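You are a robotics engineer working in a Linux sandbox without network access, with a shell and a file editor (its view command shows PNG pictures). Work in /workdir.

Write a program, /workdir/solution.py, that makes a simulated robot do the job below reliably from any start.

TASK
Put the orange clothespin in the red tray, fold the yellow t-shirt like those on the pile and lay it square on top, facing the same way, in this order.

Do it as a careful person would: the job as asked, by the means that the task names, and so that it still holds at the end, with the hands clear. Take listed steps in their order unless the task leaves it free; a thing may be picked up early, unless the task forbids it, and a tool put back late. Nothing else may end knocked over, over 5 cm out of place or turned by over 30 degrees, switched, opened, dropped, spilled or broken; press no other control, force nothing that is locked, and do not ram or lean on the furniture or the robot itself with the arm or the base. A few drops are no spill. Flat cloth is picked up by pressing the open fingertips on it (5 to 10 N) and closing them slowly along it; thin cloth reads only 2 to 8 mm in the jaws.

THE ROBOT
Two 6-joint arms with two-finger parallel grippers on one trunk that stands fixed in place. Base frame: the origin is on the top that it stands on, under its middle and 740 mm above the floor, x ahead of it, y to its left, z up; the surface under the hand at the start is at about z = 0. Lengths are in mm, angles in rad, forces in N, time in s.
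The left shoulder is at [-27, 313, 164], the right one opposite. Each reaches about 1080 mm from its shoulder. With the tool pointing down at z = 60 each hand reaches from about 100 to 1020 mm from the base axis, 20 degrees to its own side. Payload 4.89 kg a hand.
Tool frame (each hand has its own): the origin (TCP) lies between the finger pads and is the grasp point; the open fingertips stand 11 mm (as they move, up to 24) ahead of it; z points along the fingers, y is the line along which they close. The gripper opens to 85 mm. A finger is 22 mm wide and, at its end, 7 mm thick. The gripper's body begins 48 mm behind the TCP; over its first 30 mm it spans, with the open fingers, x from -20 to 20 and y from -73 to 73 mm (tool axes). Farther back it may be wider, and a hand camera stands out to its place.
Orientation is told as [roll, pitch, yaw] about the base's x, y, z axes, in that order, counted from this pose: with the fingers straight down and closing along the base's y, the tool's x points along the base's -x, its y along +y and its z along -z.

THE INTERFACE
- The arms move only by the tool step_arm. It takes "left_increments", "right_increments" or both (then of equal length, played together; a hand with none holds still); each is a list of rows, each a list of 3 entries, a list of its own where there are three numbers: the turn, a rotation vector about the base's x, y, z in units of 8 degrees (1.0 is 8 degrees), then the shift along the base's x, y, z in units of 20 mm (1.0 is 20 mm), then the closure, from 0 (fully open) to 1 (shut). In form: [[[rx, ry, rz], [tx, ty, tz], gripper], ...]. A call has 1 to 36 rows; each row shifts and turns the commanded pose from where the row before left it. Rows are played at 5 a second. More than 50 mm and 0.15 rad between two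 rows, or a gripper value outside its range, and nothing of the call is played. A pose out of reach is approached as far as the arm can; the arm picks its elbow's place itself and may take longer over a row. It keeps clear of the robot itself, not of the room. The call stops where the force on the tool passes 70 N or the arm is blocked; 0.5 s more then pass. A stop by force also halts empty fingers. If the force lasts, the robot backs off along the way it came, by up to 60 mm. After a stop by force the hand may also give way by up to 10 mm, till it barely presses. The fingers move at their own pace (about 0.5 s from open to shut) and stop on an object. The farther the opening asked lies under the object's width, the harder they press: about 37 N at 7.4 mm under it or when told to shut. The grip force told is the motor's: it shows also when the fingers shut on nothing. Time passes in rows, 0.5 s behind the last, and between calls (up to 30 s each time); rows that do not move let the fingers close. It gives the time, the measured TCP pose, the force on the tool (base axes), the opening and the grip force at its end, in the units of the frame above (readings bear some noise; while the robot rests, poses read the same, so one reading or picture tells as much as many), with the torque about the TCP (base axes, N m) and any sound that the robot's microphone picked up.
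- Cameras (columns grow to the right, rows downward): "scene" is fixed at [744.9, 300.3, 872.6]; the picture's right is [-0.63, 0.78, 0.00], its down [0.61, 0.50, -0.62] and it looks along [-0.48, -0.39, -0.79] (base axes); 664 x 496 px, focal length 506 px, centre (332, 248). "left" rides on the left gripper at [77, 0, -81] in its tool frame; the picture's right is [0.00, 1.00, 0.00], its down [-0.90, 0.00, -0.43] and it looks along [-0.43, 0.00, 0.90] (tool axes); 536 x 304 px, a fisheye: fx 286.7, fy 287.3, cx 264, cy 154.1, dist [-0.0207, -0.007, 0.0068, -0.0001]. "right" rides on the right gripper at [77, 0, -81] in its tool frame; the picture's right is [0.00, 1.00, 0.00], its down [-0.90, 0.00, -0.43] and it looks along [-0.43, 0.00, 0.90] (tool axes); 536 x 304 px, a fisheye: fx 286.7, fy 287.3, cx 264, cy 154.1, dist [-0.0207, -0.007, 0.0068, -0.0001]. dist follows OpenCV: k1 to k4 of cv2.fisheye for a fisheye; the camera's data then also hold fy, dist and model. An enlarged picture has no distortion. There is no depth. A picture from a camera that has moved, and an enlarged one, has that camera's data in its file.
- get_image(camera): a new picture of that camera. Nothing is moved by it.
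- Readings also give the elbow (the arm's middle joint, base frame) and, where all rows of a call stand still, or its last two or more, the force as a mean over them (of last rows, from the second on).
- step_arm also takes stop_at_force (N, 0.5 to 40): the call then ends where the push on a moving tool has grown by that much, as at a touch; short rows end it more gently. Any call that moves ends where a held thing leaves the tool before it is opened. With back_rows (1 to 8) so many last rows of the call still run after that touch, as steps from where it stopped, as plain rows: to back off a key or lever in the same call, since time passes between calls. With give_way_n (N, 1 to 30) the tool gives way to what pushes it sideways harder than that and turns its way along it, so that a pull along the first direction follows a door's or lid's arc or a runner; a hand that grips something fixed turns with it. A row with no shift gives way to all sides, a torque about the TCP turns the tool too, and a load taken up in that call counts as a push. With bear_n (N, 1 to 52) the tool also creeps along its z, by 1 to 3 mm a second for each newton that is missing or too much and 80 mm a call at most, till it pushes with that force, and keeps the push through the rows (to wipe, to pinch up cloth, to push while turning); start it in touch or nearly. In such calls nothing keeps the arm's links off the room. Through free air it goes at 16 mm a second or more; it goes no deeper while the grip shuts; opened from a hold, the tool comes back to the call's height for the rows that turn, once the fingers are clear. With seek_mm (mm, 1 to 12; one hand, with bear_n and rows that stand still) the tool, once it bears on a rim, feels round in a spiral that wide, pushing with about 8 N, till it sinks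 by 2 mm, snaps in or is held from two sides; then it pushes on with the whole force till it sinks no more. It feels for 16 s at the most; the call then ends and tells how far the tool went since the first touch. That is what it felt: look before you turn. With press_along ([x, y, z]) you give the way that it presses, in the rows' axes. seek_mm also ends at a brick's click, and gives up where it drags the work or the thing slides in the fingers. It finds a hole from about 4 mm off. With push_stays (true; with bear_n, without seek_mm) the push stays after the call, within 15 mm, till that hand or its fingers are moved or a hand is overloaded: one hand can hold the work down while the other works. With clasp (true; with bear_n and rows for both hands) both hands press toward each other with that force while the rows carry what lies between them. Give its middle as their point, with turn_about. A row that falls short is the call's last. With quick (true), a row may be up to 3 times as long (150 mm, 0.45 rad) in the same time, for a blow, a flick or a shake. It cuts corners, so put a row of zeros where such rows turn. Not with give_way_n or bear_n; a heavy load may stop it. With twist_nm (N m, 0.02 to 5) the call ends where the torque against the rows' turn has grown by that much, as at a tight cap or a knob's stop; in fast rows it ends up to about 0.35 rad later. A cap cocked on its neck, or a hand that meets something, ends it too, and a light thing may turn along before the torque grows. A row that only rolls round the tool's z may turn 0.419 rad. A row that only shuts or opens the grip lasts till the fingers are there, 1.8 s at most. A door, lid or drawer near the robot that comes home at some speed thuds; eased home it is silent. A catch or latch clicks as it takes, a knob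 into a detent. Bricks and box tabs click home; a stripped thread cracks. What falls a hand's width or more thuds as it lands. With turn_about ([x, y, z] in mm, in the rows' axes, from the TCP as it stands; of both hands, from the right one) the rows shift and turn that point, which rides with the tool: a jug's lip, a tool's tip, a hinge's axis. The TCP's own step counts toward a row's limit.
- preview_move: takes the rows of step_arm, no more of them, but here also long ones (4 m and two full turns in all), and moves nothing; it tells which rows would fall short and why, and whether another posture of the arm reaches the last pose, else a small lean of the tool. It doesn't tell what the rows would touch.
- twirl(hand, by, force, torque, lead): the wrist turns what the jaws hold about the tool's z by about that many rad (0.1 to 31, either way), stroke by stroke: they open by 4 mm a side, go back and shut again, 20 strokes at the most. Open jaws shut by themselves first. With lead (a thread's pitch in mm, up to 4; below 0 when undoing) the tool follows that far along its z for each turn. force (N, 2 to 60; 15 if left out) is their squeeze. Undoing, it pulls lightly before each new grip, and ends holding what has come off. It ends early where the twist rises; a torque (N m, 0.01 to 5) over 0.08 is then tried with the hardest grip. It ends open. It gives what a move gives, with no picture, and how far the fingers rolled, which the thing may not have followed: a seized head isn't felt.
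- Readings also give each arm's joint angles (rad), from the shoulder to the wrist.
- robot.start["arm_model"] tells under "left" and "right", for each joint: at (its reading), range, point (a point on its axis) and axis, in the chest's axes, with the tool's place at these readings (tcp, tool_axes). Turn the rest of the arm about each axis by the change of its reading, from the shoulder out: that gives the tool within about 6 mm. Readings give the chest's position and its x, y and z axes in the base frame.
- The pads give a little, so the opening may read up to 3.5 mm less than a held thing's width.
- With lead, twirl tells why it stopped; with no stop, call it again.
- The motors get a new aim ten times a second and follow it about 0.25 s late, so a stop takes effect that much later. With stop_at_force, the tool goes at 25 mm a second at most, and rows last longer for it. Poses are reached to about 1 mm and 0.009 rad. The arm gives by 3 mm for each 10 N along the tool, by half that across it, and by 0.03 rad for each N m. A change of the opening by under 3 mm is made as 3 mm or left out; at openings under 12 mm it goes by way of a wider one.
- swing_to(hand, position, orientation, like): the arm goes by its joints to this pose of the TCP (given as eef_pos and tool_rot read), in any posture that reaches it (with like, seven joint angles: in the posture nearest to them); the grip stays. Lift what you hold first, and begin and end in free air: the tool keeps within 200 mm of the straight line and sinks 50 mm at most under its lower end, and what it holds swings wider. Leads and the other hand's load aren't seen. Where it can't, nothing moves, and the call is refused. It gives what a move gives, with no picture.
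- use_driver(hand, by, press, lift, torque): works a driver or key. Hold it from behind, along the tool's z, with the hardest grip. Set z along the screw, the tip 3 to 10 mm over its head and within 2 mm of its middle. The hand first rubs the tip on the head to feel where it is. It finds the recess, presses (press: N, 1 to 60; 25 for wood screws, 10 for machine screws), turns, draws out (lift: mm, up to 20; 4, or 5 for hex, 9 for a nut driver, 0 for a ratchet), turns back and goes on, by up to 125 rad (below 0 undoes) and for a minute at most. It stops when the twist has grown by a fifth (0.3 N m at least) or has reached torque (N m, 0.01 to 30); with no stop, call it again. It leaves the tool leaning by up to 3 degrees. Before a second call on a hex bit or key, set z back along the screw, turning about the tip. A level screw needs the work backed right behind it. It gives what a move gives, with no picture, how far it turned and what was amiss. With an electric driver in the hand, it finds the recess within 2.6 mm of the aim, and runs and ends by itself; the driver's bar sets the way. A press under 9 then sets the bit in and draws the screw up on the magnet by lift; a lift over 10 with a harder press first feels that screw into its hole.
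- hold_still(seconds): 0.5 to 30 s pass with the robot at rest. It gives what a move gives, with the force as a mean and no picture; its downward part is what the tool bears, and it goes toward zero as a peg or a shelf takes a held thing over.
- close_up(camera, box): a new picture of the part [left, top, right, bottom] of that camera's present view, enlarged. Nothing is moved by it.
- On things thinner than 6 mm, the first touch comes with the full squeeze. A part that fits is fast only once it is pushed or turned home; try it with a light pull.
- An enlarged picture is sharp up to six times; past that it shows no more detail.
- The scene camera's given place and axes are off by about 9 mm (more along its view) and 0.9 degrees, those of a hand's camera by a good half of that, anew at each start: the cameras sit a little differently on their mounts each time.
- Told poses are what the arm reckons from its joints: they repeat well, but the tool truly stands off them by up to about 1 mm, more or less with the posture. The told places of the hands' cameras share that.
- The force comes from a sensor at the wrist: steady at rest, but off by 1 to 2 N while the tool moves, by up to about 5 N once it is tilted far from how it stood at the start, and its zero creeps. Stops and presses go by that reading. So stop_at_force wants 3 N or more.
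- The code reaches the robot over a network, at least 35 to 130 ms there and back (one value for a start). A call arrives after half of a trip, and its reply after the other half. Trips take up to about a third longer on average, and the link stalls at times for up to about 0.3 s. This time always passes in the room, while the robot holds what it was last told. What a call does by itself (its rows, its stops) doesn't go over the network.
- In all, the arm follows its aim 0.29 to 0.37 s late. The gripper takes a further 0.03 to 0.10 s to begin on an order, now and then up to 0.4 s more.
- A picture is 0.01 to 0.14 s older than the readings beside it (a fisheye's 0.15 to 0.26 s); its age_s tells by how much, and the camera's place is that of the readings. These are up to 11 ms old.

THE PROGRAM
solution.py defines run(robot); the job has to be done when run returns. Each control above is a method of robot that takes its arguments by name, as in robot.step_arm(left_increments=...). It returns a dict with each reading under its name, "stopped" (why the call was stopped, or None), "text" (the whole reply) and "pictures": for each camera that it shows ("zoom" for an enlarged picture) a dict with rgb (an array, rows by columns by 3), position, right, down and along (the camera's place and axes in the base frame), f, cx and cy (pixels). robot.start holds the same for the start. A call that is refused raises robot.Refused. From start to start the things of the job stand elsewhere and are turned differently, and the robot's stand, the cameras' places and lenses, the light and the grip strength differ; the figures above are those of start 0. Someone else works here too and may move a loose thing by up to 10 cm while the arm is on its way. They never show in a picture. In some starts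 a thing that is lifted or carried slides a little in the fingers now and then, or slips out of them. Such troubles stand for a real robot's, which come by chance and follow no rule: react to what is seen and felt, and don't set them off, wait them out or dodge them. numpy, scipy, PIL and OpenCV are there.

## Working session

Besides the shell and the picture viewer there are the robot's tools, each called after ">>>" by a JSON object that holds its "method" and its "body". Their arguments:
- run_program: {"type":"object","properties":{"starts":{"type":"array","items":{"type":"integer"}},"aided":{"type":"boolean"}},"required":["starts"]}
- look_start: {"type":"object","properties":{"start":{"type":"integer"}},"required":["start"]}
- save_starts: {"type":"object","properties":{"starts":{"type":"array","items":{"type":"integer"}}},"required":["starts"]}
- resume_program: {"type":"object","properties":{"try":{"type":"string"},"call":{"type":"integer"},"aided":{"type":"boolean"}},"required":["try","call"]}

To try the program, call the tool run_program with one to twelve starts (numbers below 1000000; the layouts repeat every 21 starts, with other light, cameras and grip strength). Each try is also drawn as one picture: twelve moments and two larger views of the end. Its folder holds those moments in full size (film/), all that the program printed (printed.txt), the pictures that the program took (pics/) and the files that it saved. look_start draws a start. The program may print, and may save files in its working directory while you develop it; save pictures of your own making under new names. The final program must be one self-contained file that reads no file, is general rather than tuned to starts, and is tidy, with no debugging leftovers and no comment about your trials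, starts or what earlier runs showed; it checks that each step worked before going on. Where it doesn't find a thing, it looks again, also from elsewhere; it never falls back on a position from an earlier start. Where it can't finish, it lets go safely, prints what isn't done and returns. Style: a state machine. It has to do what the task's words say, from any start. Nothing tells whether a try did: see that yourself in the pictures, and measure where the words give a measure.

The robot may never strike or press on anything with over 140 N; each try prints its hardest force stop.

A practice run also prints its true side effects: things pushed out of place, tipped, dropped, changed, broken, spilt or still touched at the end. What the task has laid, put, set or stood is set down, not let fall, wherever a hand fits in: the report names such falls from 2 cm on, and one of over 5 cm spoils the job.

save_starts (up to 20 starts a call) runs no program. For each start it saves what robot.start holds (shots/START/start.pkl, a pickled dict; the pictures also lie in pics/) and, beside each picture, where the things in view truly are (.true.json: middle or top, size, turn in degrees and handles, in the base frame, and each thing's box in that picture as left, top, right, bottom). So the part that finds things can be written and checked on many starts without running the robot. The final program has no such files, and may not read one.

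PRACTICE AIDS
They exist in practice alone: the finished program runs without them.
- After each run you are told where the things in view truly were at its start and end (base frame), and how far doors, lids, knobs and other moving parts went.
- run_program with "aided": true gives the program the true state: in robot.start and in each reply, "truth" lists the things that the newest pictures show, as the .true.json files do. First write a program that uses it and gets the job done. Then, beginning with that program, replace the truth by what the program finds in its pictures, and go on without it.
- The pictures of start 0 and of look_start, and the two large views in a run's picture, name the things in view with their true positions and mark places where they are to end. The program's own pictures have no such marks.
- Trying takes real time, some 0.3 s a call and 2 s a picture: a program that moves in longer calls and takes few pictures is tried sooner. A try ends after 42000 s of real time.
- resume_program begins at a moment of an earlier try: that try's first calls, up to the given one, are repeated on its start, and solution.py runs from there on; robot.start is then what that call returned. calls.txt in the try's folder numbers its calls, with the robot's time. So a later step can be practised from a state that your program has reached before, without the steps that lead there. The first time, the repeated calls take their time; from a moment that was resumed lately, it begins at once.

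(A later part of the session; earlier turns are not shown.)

```bash
cd /workdir && cat src/p4_job.py
```

```text
# ---------------------------------------------------------------- the job

OUTLOOKS = {
    "left": [view_pose(spot, 520) for spot in ((280, 220), (450, 150), (450, 380), (330, 20))],
    "right": [view_pose(spot, 560) for spot in ((520, -420), (500, -150), (330, -450), (450, 0))],
}
CALIBRATION_VIEWS = ((450, 0.0, 0.0), (340, 1.45, 0.44), (320, -0.25, 0.1), (340, -1.6, 0.44))
PILE_APPROACH = view_pose((230, 200), 470, -2.3)
PILE_VIEWS = [view_pose(spot, 470, -math.pi) for spot in ((60, 200), (0, 170), (150, 170))]
REST = {"left": pose((480, 380), 300, 0, width=85), "right": pose((500, -430), 330, 0, width=85)}
PARKED = (pose((490, -160), 470, 0, (-0.5, 0), 62), pose((540, -220), 400, 0, width=62))
LEFT_LEANS = ((-0.45, -0.3), (-0.55, -0.3), (-0.5, -0.4))
RIGHT_LEANS = ((0.25, 0), (0.45, 0), (0.62, 0), (0.5, 0.15), (0.68, 0.28))
CREASE = [1.0, -21.0]
TOLERANCE = 25.0
STEPS = ("put the clothespin in the tray", "fold the t-shirt", "lay it square on the pile")


class Job:
    """The state machine. Each state looks, checks what the last one left, acts and names the next."""

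    def __init__(self, robot):
        self.arms = Arms(robot)
        self.mount = both(lambda *_: np.zeros(6))
        self.grey = both(lambda *_: np.zeros(2))
        self.done = [False] * len(STEPS)
        self.table_edge = self.board = self.tray = self.pile = self.pile_level = None
        self.pin = self.pin_hang = None
        self.shirt_at = self.hem_way = self.body = self.length = None
        self.looked_twice = False

    def run(self):
        state, visits = "look_around", Counter()
        while state != "end" and visits[state] < 7 and sum(visits.values()) < 40:
            visits[state] += 1
            try:
                state = getattr(self, state)()
            except (Setback, self.arms.robot.Refused) as trouble:
                print(f"{state}: {trouble}")
                log("SETBACK", state, trouble)
                self.let_go()
                state = "check_pin" if state == "place_pin" else state
        self.let_go()
        left = [step for step, done in zip(STEPS, self.done) if not done]
        print("Not done: " + ", ".join(left) if left else "Done.")

    # ------------------------------------------------------------ shared moves

    def view(self, hand):
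        return View(self.arms.picture(hand), self.mount[hand], self.grey[hand])

    def raised(self, height):
        """Both hands where they are, but no lower than this."""
        return both(lambda hand, _: moved(self.arms.at[hand], z=max(0.0, height - self.arms.at[hand][2])))

    def search(self, hand, name, find, poses):
        """Looks from one pose after another till `find` finds the thing; gives it and the view."""
        for p in poses:
            with suppress(Setback):
                self.arms.travel({hand: [p]})
            view = self.view(hand)
            thing = find(view)
            if thing is not None:
                return thing, view
        raise Setback(f"the {name} is not in sight")

    def survey(self, height, yaw, level=4.0, tilt=0.12):
        """The shirt's outline from above, with the left hand out of the way."""
        overhead = view_pose(self.shirt_at, height, yaw, tilt)
        with suppress(Setback):
            self.arms.travel(in_turn(self.raised(140), {"left": REST["left"], "right": overhead}))
        outline, view = self.search("right", "t-shirt", lambda view: find_shirt(view, self.table_edge, level),
                                    [overhead] + OUTLOOKS["right"])
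        self.shirt_at = box_around(outline).origin
        return outline, view

    def pinch(self, grips, outline, level=4.0, follow=True):
        """Pinches the cloth along these paths, after a close look at each spot."""
        arms = self.arms
        arms.travel({hand: [backed(path[0], 110)] for hand, path in grips.items()})
        drifts = {hand: drift(self.view(hand), outline, path[0][:2], level) for hand, path in grips.items()}
        log("drift", [(hand, I(grips[hand][0][:2]), shift, round(fit, 2)) for hand, (shift, fit) in drifts.items()])
        in_place = all(fit > 0.6 and np.abs(shift).max() < 19 for shift, fit in drifts.values())
        self.looked_twice = not in_place and not self.looked_twice
        if self.looked_twice:
            raise Setback("the t-shirt is not where it was")
        aimed = {hand: [moved(p, drifts[hand][0] * (follow and in_place)) for p in grips[hand]] for hand in grips}
        count = max(map(len, aimed.values())) + 1
        arms.move({hand: [backed(path[0], way) for way in (42, 14, 5, 0)] + (path + [path[-1]] * count)[:count]
                   for hand, path in aimed.items()}, 42)
        self.check_hold(grips)
        for _ in range(2):
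            slack = [hand for hand in grips if arms.squeeze(hand) < 15]
            if slack:
                arms.move({hand: [moved(arms.at[hand], width=w) for w in (max(6.5, arms.opening(hand) + 1), 0, 0)]
                           for hand in slack})
                log("firmed", slack)
                self.check_hold(slack)

    def check_hold(self, hands):
        log("hold", [(h, self.arms.opening(h), self.arms.squeeze(h), I(self.arms.readings[h + "_wrist_force"])) for h in hands])
        for hand in hands:
            if self.arms.opening(hand) < 0.8:
                raise Setback(f"the {hand} hand holds no cloth")

    def release(self, hands, away, width=28):
        """Opens the jaws and draws them off the cloth's edge along `away`."""
        steps = ((0.25, 2, width - 2), (0.28, 3, width), (0.8, 18, width), (1.1, 50, width))
        self.arms.move({hand: [moved(self.arms.at[hand], share * away, z, opening) for share, z, opening in steps]
                        for hand in hands}, 40)

    def let_go(self):
        """Sets down whatever the hands hold, opens them and lifts them clear."""
        arms = self.arms
        with suppress(Setback, arms.robot.Refused):
            shut = [hand for hand in HANDS if arms.at[hand][6] < 5]
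            if shut:
                arms.play({hand: [moved(arms.at[hand], z=min(0.0, 70 - arms.at[hand][2]))] for hand in shut}, 40, 0.145)
                for hand in shut:
                    if arms.opening(hand) > 0.8 and arms.at[hand][2] > 12:
                        arms.touch(hand, arms.at[hand][2] - 10)
                arms.move({hand: [moved(arms.at[hand], z=2, width=30), moved(arms.at[hand], z=4, width=32)]
                           for hand in shut})
            arms.play(in_turn(self.raised(150)), 20, 0.145, stop_at_force=15)

    # ------------------------------------------------------------ getting to know the table

    def look_around(self):
        arms = self.arms
        arms.travel(both(lambda hand, _: [moved(arms.at[hand], z=60), OUTLOOKS[hand][0]]))
        first = both(lambda hand, _: arms.picture(hand))
        self.grey = both(lambda hand, _: table_tint([first[hand]]))
        self.table_edge = find_table_edge(View(first["right"]))
        self.tray, _ = self.search("left", "tray", find_tray, OUTLOOKS["left"])
        heap, _ = self.search("right", "t-shirt", lambda view: find_shirt(view, self.table_edge), OUTLOOKS["right"])
        self.shirt_at = box_around(heap).origin
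        spots = both(lambda hand, _: np.maximum({"left": self.tray.origin, "right": self.shirt_at}[hand], (290, -600)))
        pictures = both(lambda *_: [])
        for station in CALIBRATION_VIEWS:
            with suppress(Setback):
                arms.travel(both(lambda hand, _: [view_pose(spots[hand], *station)]))
            for hand in HANDS:
                pictures[hand].append(arms.picture(hand))
        for hand in HANDS:
            self.grey[hand] = table_tint(pictures[hand])
            self.mount[hand], support = calibrate(pictures[hand], spots[hand])
            log("mount", hand, self.mount[hand].round(4).tolist(), support, self.grey[hand].round(2))
            if support < 40:
                raise Setback(f"the {hand} camera's views do not agree")
        self.table_edge = find_table_edge(View(first["right"], self.mount["right"]))
        rough, view = self.look_at_pile(50)
        views = [view] + [View(p, self.mount["left"], self.grey["left"]) for p in pictures["left"]]
        self.pile_level = level_of(views, "blue", rough.origin)
        self.pile = find_pile(view, self.pile_level) or rough
        log("edge", self.table_edge, "pile", self.pile_level, I(self.pile.origin), round(math.degrees(angle(self.pile.u)), 1), I([self.pile.length, self.pile.width]))
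        return "pick_pin"

    def look_at_pile(self, level):
        self.arms.travel(in_turn(self.raised(260), {"left": PILE_APPROACH, "right": REST["right"]}))
        found = self.search("left", "pile", lambda view: find_pile(view, level), PILE_VIEWS)
        self.arms.travel({"left": [PILE_APPROACH]})
        return found

    # ------------------------------------------------------------ the clothespin

    def look_at_tray(self):
        overhead = view_pose(np.maximum(self.tray.origin, (280, -100)), 420)
        self.tray, view = self.search("left", "tray", find_tray, [overhead] + OUTLOOKS["left"])
        board = find_board(view)
        self.board = self.pile.corners() if board is None else board
        return view

    def over_board(self, points):
        return any(depth_in(self.board, point) > -2 for point in points)

    def pin_grip(self, pin):
        """Poses that come down astride the pin, leaning off the arm's base so that reach is to spare."""
        outward = unit(pin.origin - SHOULDER["left"])
        along, across = (way * np.sign(outward @ way) for way in (pin.u, pin.v))
        yaw = yaw_closing("left", pin.origin, pin.v)
        other = yaw - math.copysign(math.pi, yaw - heading("left", pin.origin))
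        leans = sorted(itertools.product((0, 0.25, 0.42, 0.58), (0, 0.14, 0.28)), key=lambda lean: lean[0] + 2 * lean[1])
        grips = [resting(pose(pin.origin, 0, y, a * along + b * across, 30), 2) for a, b in leans for y in (yaw, other)]
        choices = ({"left": [backed(grip, 170), backed(grip, 85), grip, moved(grip, -9 * outward, -5)]} for grip in grips)
        return self.arms.first_in_reach(choices)["left"][:3]

    def pick_pin(self):
        arms = self.arms
        pin = find_pin(self.look_at_tray()) or self.search("left", "clothespin", find_pin, OUTLOOKS["left"])[0]
        for attempt in range(4):
            high, hover, grip = self.pin_grip(pin)
            arms.travel({"left": [hover] if attempt else [high, hover]})
            ground = [BOARD_TOP * self.over_board([pin.at(u)]) for u in (-30, 0, 30)]
            aim, pin = pin, find_pin(self.view("left"), np.mean(ground) + PIN_HEIGHT - 3)
            if pin is None:
                raise Setback("the clothespin is not where it was")
            log("pin", I(pin.origin), round(math.degrees(angle(pin.u))), I([pin.length, pin.width]), "lean", grip[3:6].round(2), ground)
            if distance(pin.origin, aim.origin) < 7 and abs(pin.u @ aim.v) < 0.1:
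                break
        fingers = {side: [pin.at(u, side * v) for u in (-11, 11) for v in (7, 22)] for side in (1, -1)}
        on_board = [side for side in (1, -1) if self.over_board(fingers[side])]
        grip = resting(moved(grip, pin.origin - grip[:2]), BOARD_TOP + 1.5 if on_board else 2.0)
        arms.move({"left": [moved(grip, z=55), moved(grip, z=30)]}, 30)
        if arms.touch("left", 30):
            arms.move({"left": [moved(arms.at["left"], z=2)]})
            if arms.at["left"][2] > grip[2] + 12:
                raise Setback("the fingers met something above the clothespin")
        down = arms.at["left"]
        arms.move({"left": [moved(down, width=w) for w in (20, 10, 0, 0)]})
        log("gripped", arms.opening("left"), I(arms.at["left"][:3]), on_board, I(arms.readings["left_wrist_force"]))
        if len(on_board) == 1 and all(depth_in(self.board, pin.at(u)) < 2 for u in (-33, 0, 33)):
            arms.move({"left": [moved(down, -25 * on_board[0] * pin.v, 1, 0)]}, 20)
            self.open_and_rise()
            return "pick_pin"
        self.pin, self.pin_hang = pin, down[2] - ground[1]
        arms.move({"left": [moved(down, z=TRAY_RIM + 18 - ground[1], width=0)]}, 20)
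        if arms.opening("left") < 5:
            raise Setback("the clothespin is not in the hand")
        return "place_pin"

    def open_and_rise(self):
        down = self.arms.at["left"]
        self.arms.move({"left": [moved(down, width=w) for w in (20, 26, 26)] + [moved(down, z=70, width=26)]}, 25)

    def bring_over_tray(self):
        """Brings the held pin over the middle of the tray, along one of its diagonals."""
        held, pin, tray = self.arms.at["left"], self.pin, self.tray

        def spun(turn):
            spot = tray.origin - turned(pin.origin - held[:2], turn)
            return pose(spot, held[2], held[3] + turn, turned(held[4:6], turn))

        turns = [wrap(angle(a * tray.u + b * tray.v) - angle(pin.u)) for a in (1, -1) for b in (0.85, -0.85)]
        choices = ({"left": [p, moved(p, z=-45)]} for p in map(spun, sorted(turns, key=abs)))
        goal = self.arms.first_in_reach(choices)["left"][0]
        self.arms.move({"left": [goal] * 3}, 30)
        self.pin = Frame(tray.origin, turned(pin.u, goal[3] - held[3]))
        return goal

    def place_pin(self):
        arms = self.arms
        above = self.bring_over_tray()
        view = self.view("left")
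        if arms.opening("left") < 5:
            raise Setback("the clothespin slipped out")
        pin, tray = find_pin(view, above[2] + 10), find_tray(view)
        log("over tray", I(above[:3]), pin and (I(pin.origin), I([pin.length, pin.width])), tray and (I(tray.origin), I([tray.length, tray.width])), I(self.tray.origin), arms.opening("left"))
        if pin is not None:
            self.pin.origin = pin.origin
        if tray is None:
            ahead = direction(above[3])
            higher = [pose(above[:2] + 40 * ahead, 200, above[3], 0.3 * ahead)]
            tray, _ = self.search("left", "tray", find_tray, higher + [moved(p, width=0) for p in OUTLOOKS["left"]])
            arms.move({"left": [moved(above, z=60), above]})
        self.tray = tray
        if distance(self.pin.origin, tray.origin) > 7:
            return "place_pin"
        floor = TRAY_FLOOR + BOARD_TOP * self.over_board(tray.corners())
        seat = floor + self.pin_hang + 2
        if arms.touch("left", above[2] - seat) and arms.at["left"][2] > seat + 15:
            print("place_pin: the clothespin met the rim")
            arms.move({"left": [above]}, 20)
            return "place_pin"
        log("set down", I(arms.at["left"][:3]), round(seat), I(arms.readings["left_wrist_force"]), arms.opening("left"))
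        self.open_and_rise()
        return "check_pin"

    def check_pin(self):
        self.done[0] = pin_lies_in(self.look_at_tray(), self.tray)
        return "spread" if self.done[0] else "pick_pin"

    # ------------------------------------------------------------ laying the shirt out

    def clutter(self):
        return hull(np.vstack([self.board, self.tray.corners(), self.pile.corners()]))

    def take_ends(self, outline, ends):
        """The left hand goes first; close to its base, the right arm makes room meanwhile."""
        arms = self.arms
        spots, widths = (dict(zip(HANDS, part)) for part in zip(*sorted(ends, key=lambda end: -end[0][1])))
        across = unit(spots["left"] - spots["right"])
        grips = {hand: [resting(pose(spots[hand], 0, angle(across) - math.pi, lean * across, width), -1.5)
                        for width in np.linspace(widths[hand], 0, 5)] for hand, lean in (("left", 0.35), ("right", -0.2))}
        hover = both(lambda hand, _: backed(grips[hand][0], 110))

        def plan(waiting, tilt, pull):
            holding = moved(grips["left"][-1], pull * direction(0.4), 12)
            holding[4] += tilt
            overhead = moved(hover["right"], z=waiting[2] - hover["right"][2])
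            lift = (0.35 * (480 - spots["left"][0]), 0)
            return {"left": [pose((420, 100), 300, -1.2, width=62), moved(hover["left"], (60, 120), 80), hover["left"],
                             grips["left"][0], holding, holding, holding, moved(holding, lift, 48)],
                    "right": [waiting] * 5 + [overhead, grips["right"][0], moved(grips["right"][-1], lift, 60)]}

        choices = [(hover["right"], 0, 0)] + [(parked, 0.45, pull) for parked in PARKED for pull in (0, 35, 70, 105)]
        paths = arms.first_in_reach(plan(*choice) for choice in choices)
        log("cuffs", I(list(spots.values())), "holding", paths["left"][4].round(2), I(paths["right"][0][:3]))
        arms.travel({hand: path[:3] for hand, path in paths.items()})
        self.pinch({"left": grips["left"]}, outline, 12, follow=False)
        arms.move({hand: path[4:6] for hand, path in paths.items()})
        self.pinch({"right": grips["right"]}, outline, 12, follow=False)
        arms.move({hand: path[-1:] for hand, path in paths.items()})

    def spread(self):
        """Hangs the shirt up by its cuffs and draws it over the table, so that the hem lies open."""
        arms = self.arms
        outline, _ = self.survey(450, 0, 8, 0)
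        untouched = self.hem_way is None
        self.take_ends(outline, untouched and find_cuffs(outline) or find_ends(outline, -AHEAD if untouched else self.hem_way))
        far = min(670, self.table_edge - 38)
        near = max(290, far - 345)
        middle = min(-170, self.clutter()[:, 1].min() - 240)
        self.shirt_at, self.hem_way = np.array([far - 140, middle]), -AHEAD

        def stretched(x, z, half, lean=(0.0, 0.45)):
            return both(lambda _, side: pose((x, middle + side * half), z, -math.pi / 2, (lean[0], side * lean[1])))

        arms.move(in_turn(stretched(460, 400, min(200, distance(*arms.at.values()) / 2))))
        self.check_hold(HANDS)
        arms.play(in_turn(stretched(460, 400, 300)), 5, 0.145, stop_at_force=4)
        self.check_hold(HANDS)
        half = distance(*arms.at.values()) / 2 - 20
        log("half", half, arms.readings["stopped"])
        arms.move(in_turn(stretched(near + 55, 390, half), stretched(near, 310, half), stretched(far, 15, half, (-0.3, 0.35))))
        self.check_hold(HANDS)
        steps = ((0, 0, 0), (0, 0, 1), (0, 18, 25), (-40, 35, 70))
        arms.move(both(lambda hand, side: [moved(arms.at[hand], (x, side * y), z, 38) for x, y, z in steps]))
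        return "lay_flat"

    def lay_flat(self):
        """Hangs the shirt up by its hem and draws it out flat, its front to the table."""
        arms = self.arms
        outline, _ = self.survey(560, max(0.0, angle(self.hem_way * np.sign(self.hem_way[0]))))
        hem = find_hem(outline, self.hem_way)
        if hem is None:
            print("lay_flat: the hem does not lie open")
            return "spread"
        across = unit(hem["left"] - hem["right"])
        forward = -perp(across)
        outward = forward * np.sign(forward @ self.hem_way)
        self.pinch(both(lambda hand, side: pinch_path(hem[hand] - 23 * outward - side * 12 * across, outward, 38,
                                                      angle(across) - math.pi, 1.0)), outline)
        held = Frame((arms.at["left"][:2] + arms.at["right"][:2]) / 2, forward)
        half = distance(arms.at["left"], arms.at["right"]) / 2 + 2
        place = place_to_fold(self.table_edge, self.clutter())
        log("place", I(place.origin), round(math.degrees(angle(place.u))), "hem", I(list(hem.values())))

        def stretched(frame, u, z, lean):
            return both(lambda _, side: pose(frame.at(u, side * half), z, angle(frame.u) - math.pi / 2, lean * frame.u))

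        hanging = Frame(np.array([330.0, min(-165.0, held.origin[1])]), forward)
        arms.move(in_turn(stretched(held, 0, 80, 0), stretched(hanging, 0, 465, 0.2)), 40)
        self.check_hold(HANDS)
        arms.move(in_turn(stretched(place, -105, 465, 0.5)), 25)
        arms.move(in_turn(stretched(place, -70, 415, 0.5), stretched(place, 383, 35, 0.2), stretched(place, 408, 13, 0.1)), 40)
        self.release(HANDS, 20 * place.u, 30)
        self.shirt_at, self.hem_way = place.at(215), place.u
        return "check_flat"

    def check_flat(self):
        outline, view = self.survey(580, angle(self.hem_way))
        found = flat_axes(outline, self.hem_way)
        if found is None or lies_face_up(view, found[0]):
            print("check_flat: the t-shirt does not lie flat on its front")
            return "lay_flat"
        self.body, self.length = found
        log("flat", I(self.body.origin), round(math.degrees(angle(self.body.u))), round(self.length))
        return "fold_side"

    # ------------------------------------------------------------ folding

    def fold_side(self):
        """Folds in whatever lies beyond the creases, one side at a time. The creases close in
        towards the hem: narrow flaps would spring open when the shirt is carried."""
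        arms, body = self.arms, self.body
        outline, _ = self.survey(560, angle(body.u))
        if min(depth_in(outline, body.at(u, v)) for u in (45, self.length - 35) for v in (-45, 45)) < 0:
            print("fold_side: the t-shirt no longer lies as it was laid")
            return "check_flat"
        for side in (1, -1):
            shoulder = body.at(0, side * (self.pile.width / 2 + CREASE[0]))
            crease = Frame(shoulder, unit(body.at(self.length, side * (self.pile.width / 2 + CREASE[1])) - shoulder))
            out, local = side * crease.v, crease.local(outline) * (1, side)
            corner = farthest(local, np.array([0.6, 1]))
            flaps = {"left": (corner[0] - 20, corner[1], 30, 1.0), "right": (100, edges_at(local, 100)[1], 38, 2.0)}
            grips = {}
            for hand, (u, reach, depth, thickness) in flaps.items():
                if reach > 28:
                    depth = min(depth, reach - 10)
                    inner = crease.at(u, side * (reach - depth))
                    grips[hand] = pinch_path(inner, out, depth + 13, yaw_closing(hand, inner, out), thickness)
            log("side", side, I(corner), I(flaps["right"][1]), list(grips))
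            if grips:
                break
        else:
            return "fold_in_half"
        self.pinch(grips, outline)

        def arc(start):
            radius = (start[:2] - crease.origin) @ out - 3
            return [pose(start[:2] - radius * (1 - math.cos(math.pi * t)) * out,
                         3 + 0.88 * radius * math.sin(math.pi * t) + 9 * t, start[3], (1 - t) * start[4:6] - 0.3 * t * out)
                    for t in np.linspace(0, 1, 11)[1:]]

        arms.move({hand: arc(arms.at[hand]) for hand in grips})
        log("folded", [arms.opening(h) for h in grips])
        self.release(grips, -35 * out)
        return "fold_side"

    def pinch_end(self, shirt, outline, depth, thickness, roll=0.0):
        """Pinches both corners of the folded shirt's far end."""
        local = shirt.local(outline)
        sides = edges_at(local, shirt.length / 2 - 35)

        def grip(_, side):
            v = np.mean(sides) + side * max(52, np.ptp(sides) / 2 - 22)
            end = local[np.abs(local[:, 1] - v) < 11, 0].max()
            return pinch_path(shirt.at(end - depth, v), shirt.u, depth + 15, angle(shirt.u) - side * math.pi / 2,
                              thickness, side * roll * shirt.v)

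        self.pinch(both(grip), outline, 2 * thickness)

    def fold_in_half(self):
        arms = self.arms
        outline, _ = self.survey(520, angle(self.body.u), 6)
        strip = folded_box(outline, self.body.u)
        log("strip", I(self.body.local(strip.origin)), I([strip.length, strip.width]))
        if strip.length < self.pile.length + 60:
            return "carry"
        self.pinch_end(strip, outline, 24, 2.0, 0.18)
        hem_at = np.clip(2 * self.pile.length + 24 - strip.length, 15, 35)

        def arc(hand, side):
            start = arms.at[hand]
            radius = (strip.local(start[:2])[0] + strip.length / 2 - hem_at - 33) / 2
            return [pose(start[:2] - radius * (1 - math.cos(math.pi * t)) * strip.u,
                         5 + 0.85 * radius * math.sin(math.pi * t) + 18 * t, start[3],
                         (0.1 - 0.35 * t) * strip.u + (0.18 + 0.12 * t) * side * strip.v)
                    for t in np.linspace(0, 1, 14)[1:]]

        arms.move(both(arc))
        log("halved", [arms.opening(h) for h in HANDS])
        self.release(HANDS, -24 * strip.u)
        self.shirt_at = strip.at(115 - strip.length / 2)
        return "carry"

    # ------------------------------------------------------------ onto the pile

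    def carry(self):
        """Lifts the folded shirt by its fold and lays it on the pile, collar first, which turns it face up."""
        self.pile, _ = self.look_at_pile(self.pile_level)
        arms, pile, top = self.arms, self.pile, self.pile_level
        outline, _ = self.survey(420, angle(self.body.u), 14)
        shirt = folded_box(outline, self.body.u)
        log("package", I([shirt.length, shirt.width]))
        if abs(shirt.length - pile.length) > 60:
            print("carry: the t-shirt is not folded in half")
            return "fold_in_half"
        self.done[1] = True
        self.pinch_end(shirt, outline, 40, 6.0)
        held = Frame((arms.at["left"][:2] + arms.at["right"][:2]) / 2, shirt.u)
        offsets = both(lambda hand, side: shirt.local(arms.at[hand][:2])[1] + side)
        held.origin = shirt.at(shirt.local(held.origin)[0])

        def holding(frame, u, z, leans=((0, 0), (0, 0)), v=0.0):
            return both(lambda hand, side: pose(frame.at(u, v + offsets[hand]), z, angle(frame.u) - side * math.pi / 2,
                                                np.array(leans[side < 0]) @ [frame.u, frame.v]))

        apart = ((0.0, 0.11), (0.0, -0.11))
        arms.move(in_turn(*[holding(held, u, z, apart) for u, z in ((-30, 90), (-110, 200), (-120, 280))]), 45)
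        self.check_hold(HANDS)
        rear = 38 - shirt.length / 2
        way = ((280, -11, 238), (224, -11, 223), (209, -11, 203), (29, -2, 53), (0, -1, 34), (-30, -1, 62))
        choices = sorted(itertools.product(LEFT_LEANS, RIGHT_LEANS), key=lambda leans: np.abs(leans).sum(axis=0) @ (1, 3))
        paths = arms.first_in_reach(in_turn(*[holding(pile, rear + u, top + z, leans, v) for u, v, z in way]) for leans in choices)
        log("leans", [pile.local(pile.origin + paths[h][0][4:6]).round(2) for h in HANDS])
        arms.move({hand: path[:2] for hand, path in paths.items()}, 40)
        self.check_hold(HANDS)
        arms.move({hand: path[2:5] for hand, path in paths.items()}, 25)
        log("placed", [arms.opening(h) for h in HANDS])
        self.release(HANDS, -24 * pile.u, 32)
        return "check_pile"

    def check_pile(self):
        """The left arm stays turned away from here on: facing ahead, its shoulder overhangs the pile."""
        arms, pile = self.arms, self.pile
        risen = self.raised(220)
        with suppress(Setback):
            arms.travel(in_turn(risen, {"left": risen["left"], "right": moved(risen["right"], (200, -120), 40)}))
        tray_views = [view_pose(self.tray.origin, 450, math.pi / 2, tilt) for tilt in (0.3, 0.1)]
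        self.tray, view = self.search("right", "tray", find_tray, tray_views)
        self.done[0] = pin_lies_in(view, self.tray)
        arms.travel({"right": [REST["right"]]})
        level = self.pile_level + 32
        outline, _ = self.search("left", "t-shirt", lambda view: find_shirt(view, self.table_edge, level), PILE_VIEWS)
        shirt = folded_box(outline, pile.u)
        log("on pile", I(pile.local(shirt.origin)), round(math.degrees(angle(shirt.u) - angle(pile.u)), 1), I([shirt.length, shirt.width]), I(pile.local(outline).min(0)), I(pile.local(outline).max(0)))
        self.done[1] = max(abs(shirt.length - pile.length), abs(shirt.width - pile.width)) < TOLERANCE
        self.done[2] = np.abs(pile.local(shirt.corners()) - pile.local(pile.corners())).max() < TOLERANCE
        return "end"


def run(robot):
    Job(robot).run()
```

```bash
cd /workdir && cat src/p0_head.py src/p1_arms.py
```

```text
"""Clothespin into the tray, then the t-shirt folded and laid on the pile.

Lengths are in mm and angles in rad, in the robot's base frame. On the shirt, u runs from the
neck to the hem and v across it. The left hand's camera watches the tray, the clothespin and
the pile; the right hand's camera watches the shirt.
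"""
import itertools
import math
from collections import Counter
from contextlib import suppress
from dataclasses import dataclass

import cv2
import numpy as np
from scipy.optimize import least_squares
from scipy.spatial.transform import Rotation

HANDS = ("left", "right")
SIDE = {"left": 1, "right": -1}
SHOULDER = {"left": np.array([60.0, 420.0]), "right": np.array([60.0, -420.0])}
TOOL_DOWN = np.diag([-1.0, 1.0, -1.0])
CAMERA_ON_TOOL = np.array([77.0, 0.0, -81.0])
CAMERA_PITCH = 0.4445
AHEAD, LEFTWARD = np.array([1.0, 0.0]), np.array([0.0, 1.0])
BOARD_TOP, TRAY_FLOOR, TRAY_RIM, PIN_HEIGHT = 11.0, 4.0, 41.0, 16.0


class Setback(Exception):
    """A step did not work; the job looks again and goes on from what it sees."""


# ---------------------------------------------------------------- plane geometry

def unit(v):
    return np.asarray(v, float) / np.linalg.norm(v)


def perp(v):
    return np.array([-v[1], v[0]])


def direction(a):
    return np.array([math.cos(a), math.sin(a)])


def turned(v, a):
    return v[0] * direction(a) + v[1] * perp(direction(a))


def angle(v):
    return math.atan2(v[1], v[0])


def wrap(a):
    return (a + math.pi) % (2 * math.pi) - math.pi


def distance(a, b):
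    return float(np.linalg.norm(np.asarray(a)[:2] - np.asarray(b)[:2]))


@dataclass
class Frame:
    """Axes on the table: u from the origin along `u`, v to the left of that."""
    origin: np.ndarray
    u: np.ndarray

    @property
    def v(self):
        return perp(self.u)

    def at(self, u, v=0.0):
        return self.origin + u * self.u + v * self.v

    def local(self, points):
        return (np.asarray(points) - self.origin) @ np.array([self.u, self.v]).T


@dataclass
class Box(Frame):
    """A rectangle about the origin, with its length along u."""
    length: float
    width: float

    def corners(self):
        return np.array([self.at(a * self.length / 2, b * self.width / 2)
                         for a, b in ((1, 1), (1, -1), (-1, -1), (-1, 1))])


def box_around(points, along=None):
    """The least rectangle round the points; u runs along its longer side, or nearest to `along`."""
    centre, _, degrees = cv2.minAreaRect(np.float32(points))
    ways = [direction(math.radians(degrees + 90 * k)) for k in range(4)]
    u = max(ways, key=lambda way: np.ptp(points @ way) if along is None else way @ along)
    return Box(np.array(centre), u, np.ptp(points @ u), np.ptp(points @ perp(u)))


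def area(outline):
    return cv2.contourArea(np.float32(outline))


def hull(points):
    return cv2.convexHull(np.float32(points))[:, 0]


def depth_in(outline, point):
    """How far the point lies inside the outline; negative outside."""
    return cv2.pointPolygonTest(np.float32(outline), (float(point[0]), float(point[1])), True)


def farthest(points, way):
    return points[np.argmax(points @ way)]


# ---------------------------------------------------------------- poses of a hand

def pose(xy, z, yaw, lean=(0.0, 0.0), width=0.0):
    """The point between the fingertips, the yaw, the lean (towards where the wrist is shifted)
    and the opening. Poses are interpolated as plain vectors."""
    return np.array([xy[0], xy[1], z, yaw, lean[0], lean[1], width], float)


def moved(p, xy=(0.0, 0.0), z=0.0, width=None):
    return pose(p[:2] + xy, p[2] + z, p[3], p[4:6], p[6] if width is None else width)


def turn_of(p):
    return Rotation.from_rotvec([-p[5], p[4], 0]) * Rotation.from_rotvec([0, 0, p[3]])


def axes_of(p):
    return turn_of(p).as_matrix() @ TOOL_DOWN


def tips_ahead(width):
    """How far the fingertips stand ahead of the TCP: they swing on links as they close."""
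    return 24 - 57.15 * (0.9947 - math.sqrt(1 - (width / 114.3 - 0.103) ** 2))


def tcp_of(p):
    return p[:3] - tips_ahead(p[6]) * axes_of(p)[:, 2]


def resting(p, z):
    """The pose, at the height where the lowest corner of a fingertip is at z."""
    slope = np.abs(axes_of(p)[2])
    return moved(p, z=z - p[2] + 11 * slope[0] + (p[6] / 2 + 7) * slope[1])


def backed(p, way):
    """The pose drawn back along the fingers."""
    back = -way * axes_of(p)[:, 2]
    return moved(p, back[:2], back[2])


def heading(hand, xy):
    """The way the arm points with its wrist over xy; the wrist turns half a turn either way of it."""
    way = np.asarray(xy)[:2] - SHOULDER[hand]
    return angle(way) + SIDE[hand] * math.asin(min(1.0, 133 / np.linalg.norm(way)))


def yaw_closing(hand, xy, closing):
    """Of the two yaws that close the fingers along this line, the one nearer the arm's heading."""
    middle = heading(hand, xy)
    return middle + wrap(2 * (angle(closing) - math.pi / 2 - middle)) / 2


def view_pose(target, height, yaw=0.0, tilt=0.0):
    """The open hand with its camera aimed at the target, `tilt` off the vertical."""
    p = pose((0, 0), 0, yaw, (CAMERA_PITCH - tilt) * direction(yaw), 85)
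    eye = np.asarray(target)[:2] - height * math.tan(tilt) * direction(yaw)
    p[:3] = [*eye, height] - axes_of(p) @ (CAMERA_ON_TOOL - [0, 0, tips_ahead(85)])
    return p


def pinch_path(inner, outward, width, yaw, thickness, roll=(0.0, 0.0)):
    """Poses that close the jaws over an edge: one finger stays on the cloth at `inner`, the other
    slides in along the table from `width` farther out."""
    path = []
    for opening in np.linspace(width, 0, math.ceil(width / 9.5) + 1):
        pitch = min(0.4, math.asin(thickness / max(opening, 12)))
        middle = inner + outward * (0.12 * (width - opening) + opening / 2 * math.cos(pitch))
        path.append(resting(pose(middle, 0, yaw, pitch * outward + roll, opening), -2.0))
    return path


def both(make):
    """{hand: make(hand, side)}, where side is 1 for the left hand and -1 for the right."""
    return {hand: make(hand, SIDE[hand]) for hand in HANDS}


def in_turn(*stations):
    """Paths of both hands through these pairs of poses."""
    return both(lambda hand, _: [station[hand] for station in stations])


# ---------------------------------------------------------------- the arms

class Arms:
    """Moves the hands along paths ({hand: [poses]}) and keeps track of where they were sent."""

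    def __init__(self, robot):
        self.robot, self.readings = robot, dict(robot.start)
        self.at = both(lambda hand, _: self.measured(hand, min(85.0, self.opening(hand))))

    def opening(self, hand):
        return self.readings[hand + "_grip_width"]

    def squeeze(self, hand):
        return self.readings[hand + "_finger_force"]

    def measured(self, hand, width):
        turn = Rotation.from_euler("xyz", self.readings[hand + "_tool_rot"])
        up = turn.apply([0, 0, 1])
        lean = up[:2] / np.sinc(math.acos(min(1.0, up[2])) / math.pi)
        yaw = (Rotation.from_rotvec([lean[1], -lean[0], 0]) * turn).as_rotvec()[2]
        joints = self.readings[hand + "_joint angles"]
        unwound = SIDE[hand] * (joints[6] - joints[0])
        p = pose((0, 0), 0, unwound + wrap(yaw - unwound), lean, width)
        p[:3] = self.readings[hand + "_eef_pos"] + tips_ahead(width) * axes_of(p)[:, 2]
        return p

    def rows(self, paths, step, turn):
        """Rows of at most `step` mm and `turn` rad, equally many for each hand."""
        def row(a, b):
            return [((turn_of(b) * turn_of(a).inv()).as_rotvec() / math.radians(8)).tolist(),
                    ((tcp_of(b) - tcp_of(a)) / 20).tolist(), float(np.clip(1 - b[6] / 85, 0, 1))]

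        def size(r):
            return max(np.linalg.norm(r[0]) * math.radians(8) / turn, np.linalg.norm(r[1]) * 20 / step)

        rows = {hand: [] for hand in paths}
        for leg in zip(*[zip([self.at[hand]] + path, path) for hand, path in paths.items()]):
            count, excess = 0, 1.1
            while excess > 1:
                count = max(count + 1, math.ceil(count * excess))
                stations = [np.linspace(a, b, count + 1) for a, b in leg]
                parts = [[row(a, b) for a, b in zip(s, s[1:])] for s in stations]
                excess = max(size(r) for part in parts for r in part)
            for hand, part in zip(paths, parts):
                rows[hand] += part
        return rows

    def play(self, paths, step, turn, **options):
        """Plays the paths; returns why they were cut short, or None."""
        rows, trouble = self.rows(paths, step, turn), None
        for first in range(0, len(next(iter(rows.values()))), 36):
            part = {hand + "_increments": rows[hand][first:first + 36] for hand in paths}
            reply = self.robot.step_arm(**part, **options)
            self.readings.update(reply)
            trouble = reply["stopped"] or ("out of reach" if "out of reach" in reply["text"] else None)
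            if trouble:
                break
        reached = {hand: self.measured(hand, path[-1][6]) for hand, path in paths.items()}
        lag = max(np.linalg.norm(reached[hand][:3] - path[-1][:3]) for hand, path in paths.items())
        log("LAG", round(lag, 1), trouble, {h: ((reached[h] - p[-1])[:3].round().tolist(), I(p[-1][:3])) for h, p in paths.items()}, reply["text"].split("chest axes")[-1][50:400]) if lag > 5 or trouble else None
        trouble = trouble or ("out of reach" if lag > 15 else None)
        self.at.update(reached if trouble else {hand: path[-1] for hand, path in paths.items()})
        return trouble

    def move(self, paths, step=48.0):
        trouble = self.play(paths, step, 0.145)
        if trouble:
            raise Setback(f"a move was cut short ({trouble})")

    def travel(self, paths):
        """A fast move through free air that ends at rest."""
        trouble = self.play({hand: path + [path[-1]] * 3 for hand, path in paths.items()}, 95, 0.3, quick=True)
        for hand in paths:
            self.at[hand] = self.measured(hand, self.at[hand][6])
        if trouble:
            raise Setback(f"a move was cut short ({trouble})")

    def touch(self, hand, depth):
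        """Lowers the hand gently till it meets something; tells whether it did."""
        return self.play({hand: [moved(self.at[hand], z=-depth)]}, 2.0, 0.145, stop_at_force=4) is not None

    def first_in_reach(self, choices):
        """The first of these paths that the arms can follow."""
        for paths in choices:
            ever_longer = (self.rows(paths, 40 * k, 0.15 * k) for k in range(1, 20))
            rows = next(rows for rows in ever_longer if all(len(part) <= 36 for part in rows.values()))
            reply = self.robot.preview_move(**{hand + "_increments": rows[hand] for hand in paths})
            if "fall short" not in reply["text"]:
                return paths
        raise Setback("no posture reaches there")

    def picture(self, hand, half=150):
        reply = self.robot.close_up(camera=hand, box=[264 - half, 154 - half, 264 + half, 154 + half])
        self.readings.update(reply)
        return reply["pictures"]["zoom"]
```

```bash
cd /workdir && cat src/p2_eye.py src/p3_find.py
```

```text
# ---------------------------------------------------------------- cameras

class View:
    """An undistorted picture from a hand's camera, with the error of its mount taken out."""

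    def __init__(self, picture, mount=(0.0,) * 6, grey=(0.0, 0.0)):
        self.picture, self.grey = picture, grey
        self.position, self.axes = self.placed(mount)
        self.centre, self.focal = np.array([picture["cx"], picture["cy"]]), picture["f"]

    def placed(self, mount):
        axes = np.array([self.picture[k] for k in ("right", "down", "along")], float).T
        return self.picture["position"] + axes @ mount[:3], axes @ Rotation.from_rotvec(mount[3:]).as_matrix()

    def sight(self, points):
        """Unit rays to these points, in the camera's axes."""
        rays = (points - self.position) @ self.axes
        return rays / np.linalg.norm(rays, axis=-1, keepdims=True)

    def plan(self, z, around=None, half=None, step=1.0):
        """The picture as seen straight down on the level z: all of it, or `half` mm round a spot."""
        if around is None:
            way = (z - self.position[2]) / self.axes[2, 2]
            around, half = self.position[:2] + way * self.axes[:2, 2], round(0.9 * way)
        ticks = np.arange(-half, half, step)
        grid = around + ticks[:, None, None] * AHEAD + ticks[None, :, None] * LEFTWARD
        rays = self.sight(np.dstack([grid, np.full(grid.shape[:2], z)]))
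        pixel = (self.centre + self.focal * rays[..., :2] / np.maximum(rays[..., 2:], 1e-3)).astype(np.float32)
        rgb = np.ascontiguousarray(self.picture["rgb"])
        seen = cv2.remap(np.ones(rgb.shape[:2], np.uint8), pixel, None, cv2.INTER_NEAREST) > 0
        return Plan(cv2.remap(rgb, pixel, None, cv2.INTER_LINEAR), seen, grid, step, self.grey)


def tint(rgb):
    """ln(red / green) and ln(green / blue), which shade and brightness leave alone."""
    light = np.log(cv2.GaussianBlur(rgb.astype(np.float32), (0, 0), 1.0) + 4)
    return light[..., :2] - light[..., 1:]


def table_tint(pictures):
    """The camera's colour cast, from the grey that fills most of these pictures."""
    tints = np.vstack([tint(p["rgb"])[::4, ::4].reshape(-1, 2) for p in pictures])
    grey = np.zeros(2)
    for width in (0.3, 0.15, 0.08):
        grey = np.median(tints[np.abs(tints - grey).max(axis=1) < width], axis=0)
    return grey


COLOURS = {  # least and most of each of the two tints
    "yellow": ((0.03, 0.42), (0.42, 2.5)),
    "orange": ((0.42, 0.36), (1.3, 2.5)),
    "pale orange": ((0.36, 0.27), (1.3, 2.5)),
    "red": ((0.60, -0.3), (2.5, 0.30)),
    "blue": ((-1.5, -1.0), (-0.17, -0.10)),
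    "wood": ((0.10, 0.20), (0.35, 0.42)),
}


class Plan:
    """A top view: `grid` holds each pixel's place on the table."""

    def __init__(self, rgb, seen, grid, step, grey):
        self.rgb, self.seen, self.grid, self.step = rgb, seen, grid, step
        self.tint = tint(rgb) - grey

    def places(self, columns_rows):
        return self.grid[0, 0] + self.step * np.asarray(columns_rows, float)[..., ::-1]

    def mask(self, colour):
        least, most = COLOURS[colour]
        hits = ((self.tint > least) & (self.tint < most)).all(axis=2) & self.seen & (self.rgb.max(axis=2) > 22)
        return cv2.morphologyEx(hits.astype(np.uint8), cv2.MORPH_OPEN, np.ones((3, 3)))

    def patches(self, colour, least_area):
        """The outlines of the patches of this colour, as places on the table, the largest first."""
        mask = cv2.morphologyEx(self.mask(colour), cv2.MORPH_CLOSE, np.ones((5, 5)))
        outlines = cv2.findContours(mask, cv2.RETR_EXTERNAL, cv2.CHAIN_APPROX_NONE)[0]
        outlines = sorted(outlines, key=cv2.contourArea, reverse=True)
        return [self.places(o[:, 0]) for o in outlines if cv2.contourArea(o) * self.step ** 2 > least_area]


def landmarks(view, around):
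    """Features near the table top: their places, rays and descriptors."""
    level = 15.0
    plan = view.plan(level, around, 260, 0.8)
    grey = cv2.cvtColor(plan.rgb, cv2.COLOR_RGB2GRAY)
    grey[~plan.seen] = np.median(grey[plan.seen])
    grey = cv2.createCLAHE(3, (4, 4)).apply(cv2.GaussianBlur(grey, (0, 0), 0.9))
    inside = cv2.erode(plan.seen.astype(np.uint8), np.ones((15, 15)))
    sift = cv2.SIFT_create(2500, contrastThreshold=0.01)
    spots = {(round(k.pt[0]), round(k.pt[1])): k for k in sift.detect(grey, inside)}
    upright = [cv2.KeyPoint(*k.pt, k.size, 0, k.response, k.octave) for k in spots.values()]
    upright, descriptors = sift.compute(grey, upright)
    places = plan.places(np.reshape([k.pt for k in upright], (-1, 2)))
    return places, view.sight(np.column_stack([places, np.full(len(places), level)])), descriptors


def ray_gaps(first, second, rays_first, rays_second, mount):
    """By how much the rays of two views miss each other, and the heights where they meet."""
    (p, axes_p), (q, axes_q) = first.placed(mount), second.placed(mount)
    a, b = rays_first @ axes_p.T, rays_second @ axes_q.T
    normal = np.cross(a, b)
    size = np.linalg.norm(normal, axis=1) + 1e-9
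    reach = np.einsum("ij,ij->i", np.cross(q - p, b), normal) / size ** 2
    return normal @ (q - p) / size, p[2] + a[:, 2] * reach


def calibrate(pictures, around):
    """The mount error (shift, turn) that makes several views of one spot agree, and how many
    features support it."""
    views = [View(p) for p in pictures]
    marks = [landmarks(v, around) for v in views]
    pairs = []
    for i, (places, rays, descriptors) in enumerate(marks):
        for j, (other_places, other_rays, other_descriptors) in enumerate(marks[:i]):
            if min(len(places), len(other_places)) < 3:
                continue
            near = (np.linalg.norm(places[:, None] - other_places[None], axis=2) < 60).astype(np.uint8)
            found = cv2.BFMatcher().knnMatch(descriptors, other_descriptors, k=2, mask=near)
            found = [m[0] for m in found if len(m) == 2 and m[0].distance < 0.75 * m[1].distance]
            a, b = rays[[m.queryIdx for m in found]], other_rays[[m.trainIdx for m in found]]
            gap, z = ray_gaps(views[i], views[j], a, b, np.zeros(6))
            likely = (np.abs(gap) < 30) & (z > -100) & (z < 160)
            pairs.append((views[i], views[j], a[likely], b[likely]))
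    spread = np.array([4, 4, 4, 0.01, 0.01, 0.015])

    def misfit(x):
        return np.concatenate([ray_gaps(*pair, x * spread)[0] / 0.7 for pair in pairs] + [x])

    x = np.zeros(6)
    for scale in (10, 3, 1):
        x = least_squares(misfit, x, loss="cauchy", f_scale=scale).x
    return x * spread, int((np.abs(misfit(x)[:-6]) < 1.5).sum())


# ---------------------------------------------------------------- finding things

def find_table_edge(view):
    """The x of the table's far edge, or of the end of the view if the table fills it."""
    plan = view.plan(0, step=2.0)
    middle = plan.grid.shape[1] // 2
    light = np.log(cv2.GaussianBlur(plan.rgb.astype(np.float32), (0, 0), 1.0) + 4)
    change = np.abs(light[4:] - light[:-4]).max(axis=2)
    change[cv2.dilate(plan.mask("yellow"), np.ones((15, 15)))[2:-2] > 0] = 0
    change = np.percentile(change[:, middle - 55:middle + 55], 20, axis=1)
    xs = plan.grid[2:-2, 0, 0]
    return xs[(change > 0.06) & (xs > 560)].min(initial=xs[-1]) + 4


def find_tray(view):
    for outline in view.plan(TRAY_RIM).patches("red", 3000):
        tray = box_around(outline)
        if 70 < tray.width <= tray.length < 135:
            return tray
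    return None


def find_pin(view, level=20.0):
    """The clothespin: a clearly orange part, with the glossy or half hidden parts in line with it."""
    plan = view.plan(level, step=0.6)
    pieces = plan.patches("pale orange", 25)
    for core in plan.patches("orange", 120):
        line = box_around(core)
        outline = np.vstack([core] + [piece for piece in pieces if (np.abs(line.local(piece)) < (75, 18)).all()])
        pin = box_around(outline)
        if 55 < pin.length < 95 and pin.width < 32:
            shape = cv2.moments(hull(outline))
            pin.u = direction(math.atan2(2 * shape["mu11"], shape["mu20"] - shape["mu02"]) / 2)
            return pin
    return None


def pin_lies_in(view, tray):
    pin = find_pin(view)
    return pin is not None and min(depth_in(tray.corners(), pin.at(u)) for u in (-30, 30)) > 2


def find_board(view):
    """The outline of as much of the board as is in view."""
    patches = view.plan(BOARD_TOP).patches("wood", 600)
    return hull(np.vstack(patches)) if patches else None


def find_pile(view, level):
    """The top shirt of the pile, with u towards its collar: the end that is cut back at the shoulders."""
    for outline in view.plan(level).patches("blue", 25000):
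        pile = box_around(outline)
        if area(outline) > 0.88 * pile.length * pile.width and pile.length < 1.4 * pile.width:
            cut = [-depth_in(outline, corner) for corner in pile.corners()]
            pile.u = pile.u * np.sign(sum(cut[:2]) - sum(cut[2:]))
            return pile
    return None


def level_of(views, colour, around):
    """The height at which the grain of a surface of this colour agrees between the views."""
    def grain(view, z):
        plan = view.plan(z, around, 130, 1.3)
        light = np.log(plan.rgb.sum(axis=2, dtype=np.float32) + 10)
        fine = cv2.GaussianBlur(light, (0, 0), 1.0) - cv2.GaussianBlur(light, (0, 0), 2.5)
        fine *= cv2.erode(plan.mask(colour), np.ones((7, 7)))
        return fine / (np.linalg.norm(fine) + 1e-9)

    return max(np.arange(15.0, 110.0, 2.0), key=lambda z: np.linalg.norm(sum(grain(view, z) for view in views)))


def find_shirt(view, table_edge, level=4.0):
    """The outline of the yellow shirt, if all of it is in view."""
    plan = view.plan(level)
    in_view = hull(plan.grid[::4, ::4][plan.seen[::4, ::4]])
    for outline in plan.patches("yellow", 12000):
        if outline[:, 0].mean() < table_edge and all(depth_in(in_view, p) > 3 for p in hull(outline)):
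            return outline
    return None


def drift(view, outline, spot, level):
    """By how much the cloth's edge near the spot lies off the outline, and how well it then fits."""
    reach, search = 45, 20
    seen = np.where(view.plan(level, spot, reach + search).mask("yellow"), 1, -1).astype(np.float32)
    expected = np.full((2 * reach, 2 * reach), -1, np.float32)
    cv2.fillPoly(expected, [np.int32(np.round(outline - spot + reach)[:, ::-1])], 1)
    fit = cv2.matchTemplate(seen, expected, cv2.TM_CCORR) / expected.size
    shifts = np.moveaxis(np.indices(fit.shape), 0, 2) - search
    best = np.unravel_index(np.argmax(fit - 0.002 * np.linalg.norm(shifts, axis=2)), fit.shape)
    return shifts[best].astype(float), float(fit[best])


# ---------------------------------------------------------------- reading the shirt's outline

def tab_towards(outline, way):
    """The end of the outline in this direction: how square it is (0 to 1), its width and its middle."""
    local = Frame(np.zeros(2), way).local(outline)
    depth = local[:, 0].max() - local[:, 0]
    end, neck = local[depth < 3.5, 1], local[depth < 12, 1]
    unbroken = min(1.0, 3 * len(np.unique(np.round(end / 3))) / (np.ptp(end) + 3))
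    return unbroken * np.ptp(end) / np.ptp(neck), np.ptp(end), outline[depth < 3.5].mean(axis=0)


def end_towards(outline, way, depth):
    """The spot this deep inside the outline's end."""
    reach = outline @ way
    tip = outline[reach > reach.max() - 12].mean(axis=0)
    return tip + (reach.max() - depth - tip @ way) * way


def find_cuffs(outline):
    """The spots and openings with which to take the heap by its cuffs. One cuff shows as the widest
    square tab and is taken by its free corner; the other is the squarest end opposite it."""
    tabs = [(way, *tab_towards(outline, way)) for way in map(direction, np.radians(np.arange(0, 360, 2)))]
    cuffs = [tab for tab in tabs if tab[1] > 0.85 and 35 < tab[2] < 70]
    if not cuffs:
        return None
    way, _, width, middle = max(cuffs, key=lambda tab: tab[2])
    opposite = max((tab for tab in tabs if tab[0] @ way < -0.7), key=lambda tab: tab[1])
    tab = Frame(middle, way)
    local = tab.local(outline)
    behind = local[(local[:, 0] > -22) & (np.abs(local[:, 1]) < 70), 1]
    free = -np.sign(behind.min() + behind.max())
    return [(tab.at(-13, free * (width / 2 - 10)), 38), (end_towards(outline, unit(opposite[3] - middle), 8), 62)]


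def find_ends(outline, way):
    """The spots and openings with which to take a shirt whose cuffs do not show: what hung lowest
    when it was last held up, which now points along `way`, and the side end farthest from that."""
    lowest = farthest(outline, way)
    other = max((farthest(outline, side * perp(way)) for side in (1, -1)), key=lambda end: distance(end, lowest))
    return [(end_towards(outline, side * unit(lowest - other), 16), 50) for side in (1, -1)]


def find_hem(outline, way):
    """The left and right corners of the hem, if it lies straight and open at this end of the shirt."""
    corners = sorted((farthest(outline, way + side * perp(way)) for side in (1, -1)), key=lambda p: -p[1])
    outward = perp(unit(corners[0] - corners[1]))
    hem = Frame(np.mean(corners, axis=0), outward * np.sign(outward @ way))
    half = distance(*corners) / 2
    local = hem.local(outline)
    edge = local[(np.abs(local[:, 1]) < half - 15) & (local[:, 0] > -60), 0]
    if not 135 < half < 180 or len(edge) == 0 or np.abs(edge).max() > 30:
        return None
    return dict(zip(HANDS, corners))


def edges_at(local, u):
    """The outline's least and greatest v at this u."""
    v = local[np.abs(local[:, 0] - u) < 11, 1]
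    return v.min(), v.max()


def flat_axes(outline, way):
    """Axes from the collar's end to the hem and the length between them, if the body lies flat."""
    hem = find_hem(outline, way)
    if hem is None:
        return None
    middle = (hem["left"] + hem["right"]) / 2
    frame = Frame(middle, way)
    for _ in range(3):
        local = frame.local(outline)
        top = local[:, 0].min()
        origin = frame.at(top, np.mean(edges_at(local, top)))
        frame = Frame(origin, unit(middle - origin))
    length, local = distance(frame.origin, middle), frame.local(outline)
    edges = np.array([edges_at(local, u) for u in np.linspace(0.5, 0.9, 6) * length])
    collar = np.ptp(edges_at(local, 0))
    return (frame, length) if 400 < length < 470 and np.abs(np.abs(edges) - 160).max() < 32 and collar < 170 else None


def lies_face_up(view, frame):
    """Whether the deep neckline of the shirt's front shows."""
    plan = view.plan(4, frame.at(45), 80, 0.5)
    local = frame.local(plan.grid)
    light = np.log(plan.rgb.sum(axis=2, dtype=np.float32) + 10)
    seams = cv2.GaussianBlur(light, (0, 0), 7) - cv2.GaussianBlur(light, (0, 0), 1.5)
    middle = np.abs(local[..., 1]) < 16
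    return max(seams[middle & (np.abs(local[..., 0] - u) < 1)].mean() for u in range(42, 76)) > 0.028


def folded_box(outline, way):
    """The rectangle of a folded shirt, set by the middle of its sides and ends rather than by bulges."""
    frame = box_around(outline, way)
    stations = np.linspace(-0.3, 0.3, 7) * frame.length
    local = frame.local(outline)
    edges = np.array([edges_at(local, u) for u in stations])
    slope, offset = np.polyfit(stations, edges.mean(axis=1), 1)
    frame = Frame(frame.at(0, offset), unit(frame.u + slope * frame.v))
    ends = frame.local(outline)[:, 0]
    return Box(frame.at((ends.min() + ends.max()) / 2), frame.u, np.ptp(ends), float(np.mean(edges[:, 1] - edges[:, 0])))


def place_to_fold(table_edge, clutter):
    """Axes for the flat shirt where it has the most room and both hands reach all of it."""
    def room(frame):
        shirt = hull([frame.at(u, side * v) for u, v in ((-30, 235), (170, 235), (445, 165)) for side in (1, -1)])
        return min(table_edge - 20 - shirt[:, 0].max(),
                   min(-depth_in(shirt, p) for p in clutter) - 25,
                   (frame.origin - SHOULDER["right"]) @ frame.u - 280,
                   770 - distance(frame.at(430, -150), SHOULDER["right"]),
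                   790 - distance(frame.at(415, -150), SHOULDER["left"]),
                   690 - distance(frame.at(-105, 150), SHOULDER["left"]))

    return max((Frame(np.array([x, y], float), direction(math.radians(degrees)))
                for x in range(240, 440, 10) for y in range(-320, -100, 10) for degrees in range(40, 72, 4)), key=room)
```

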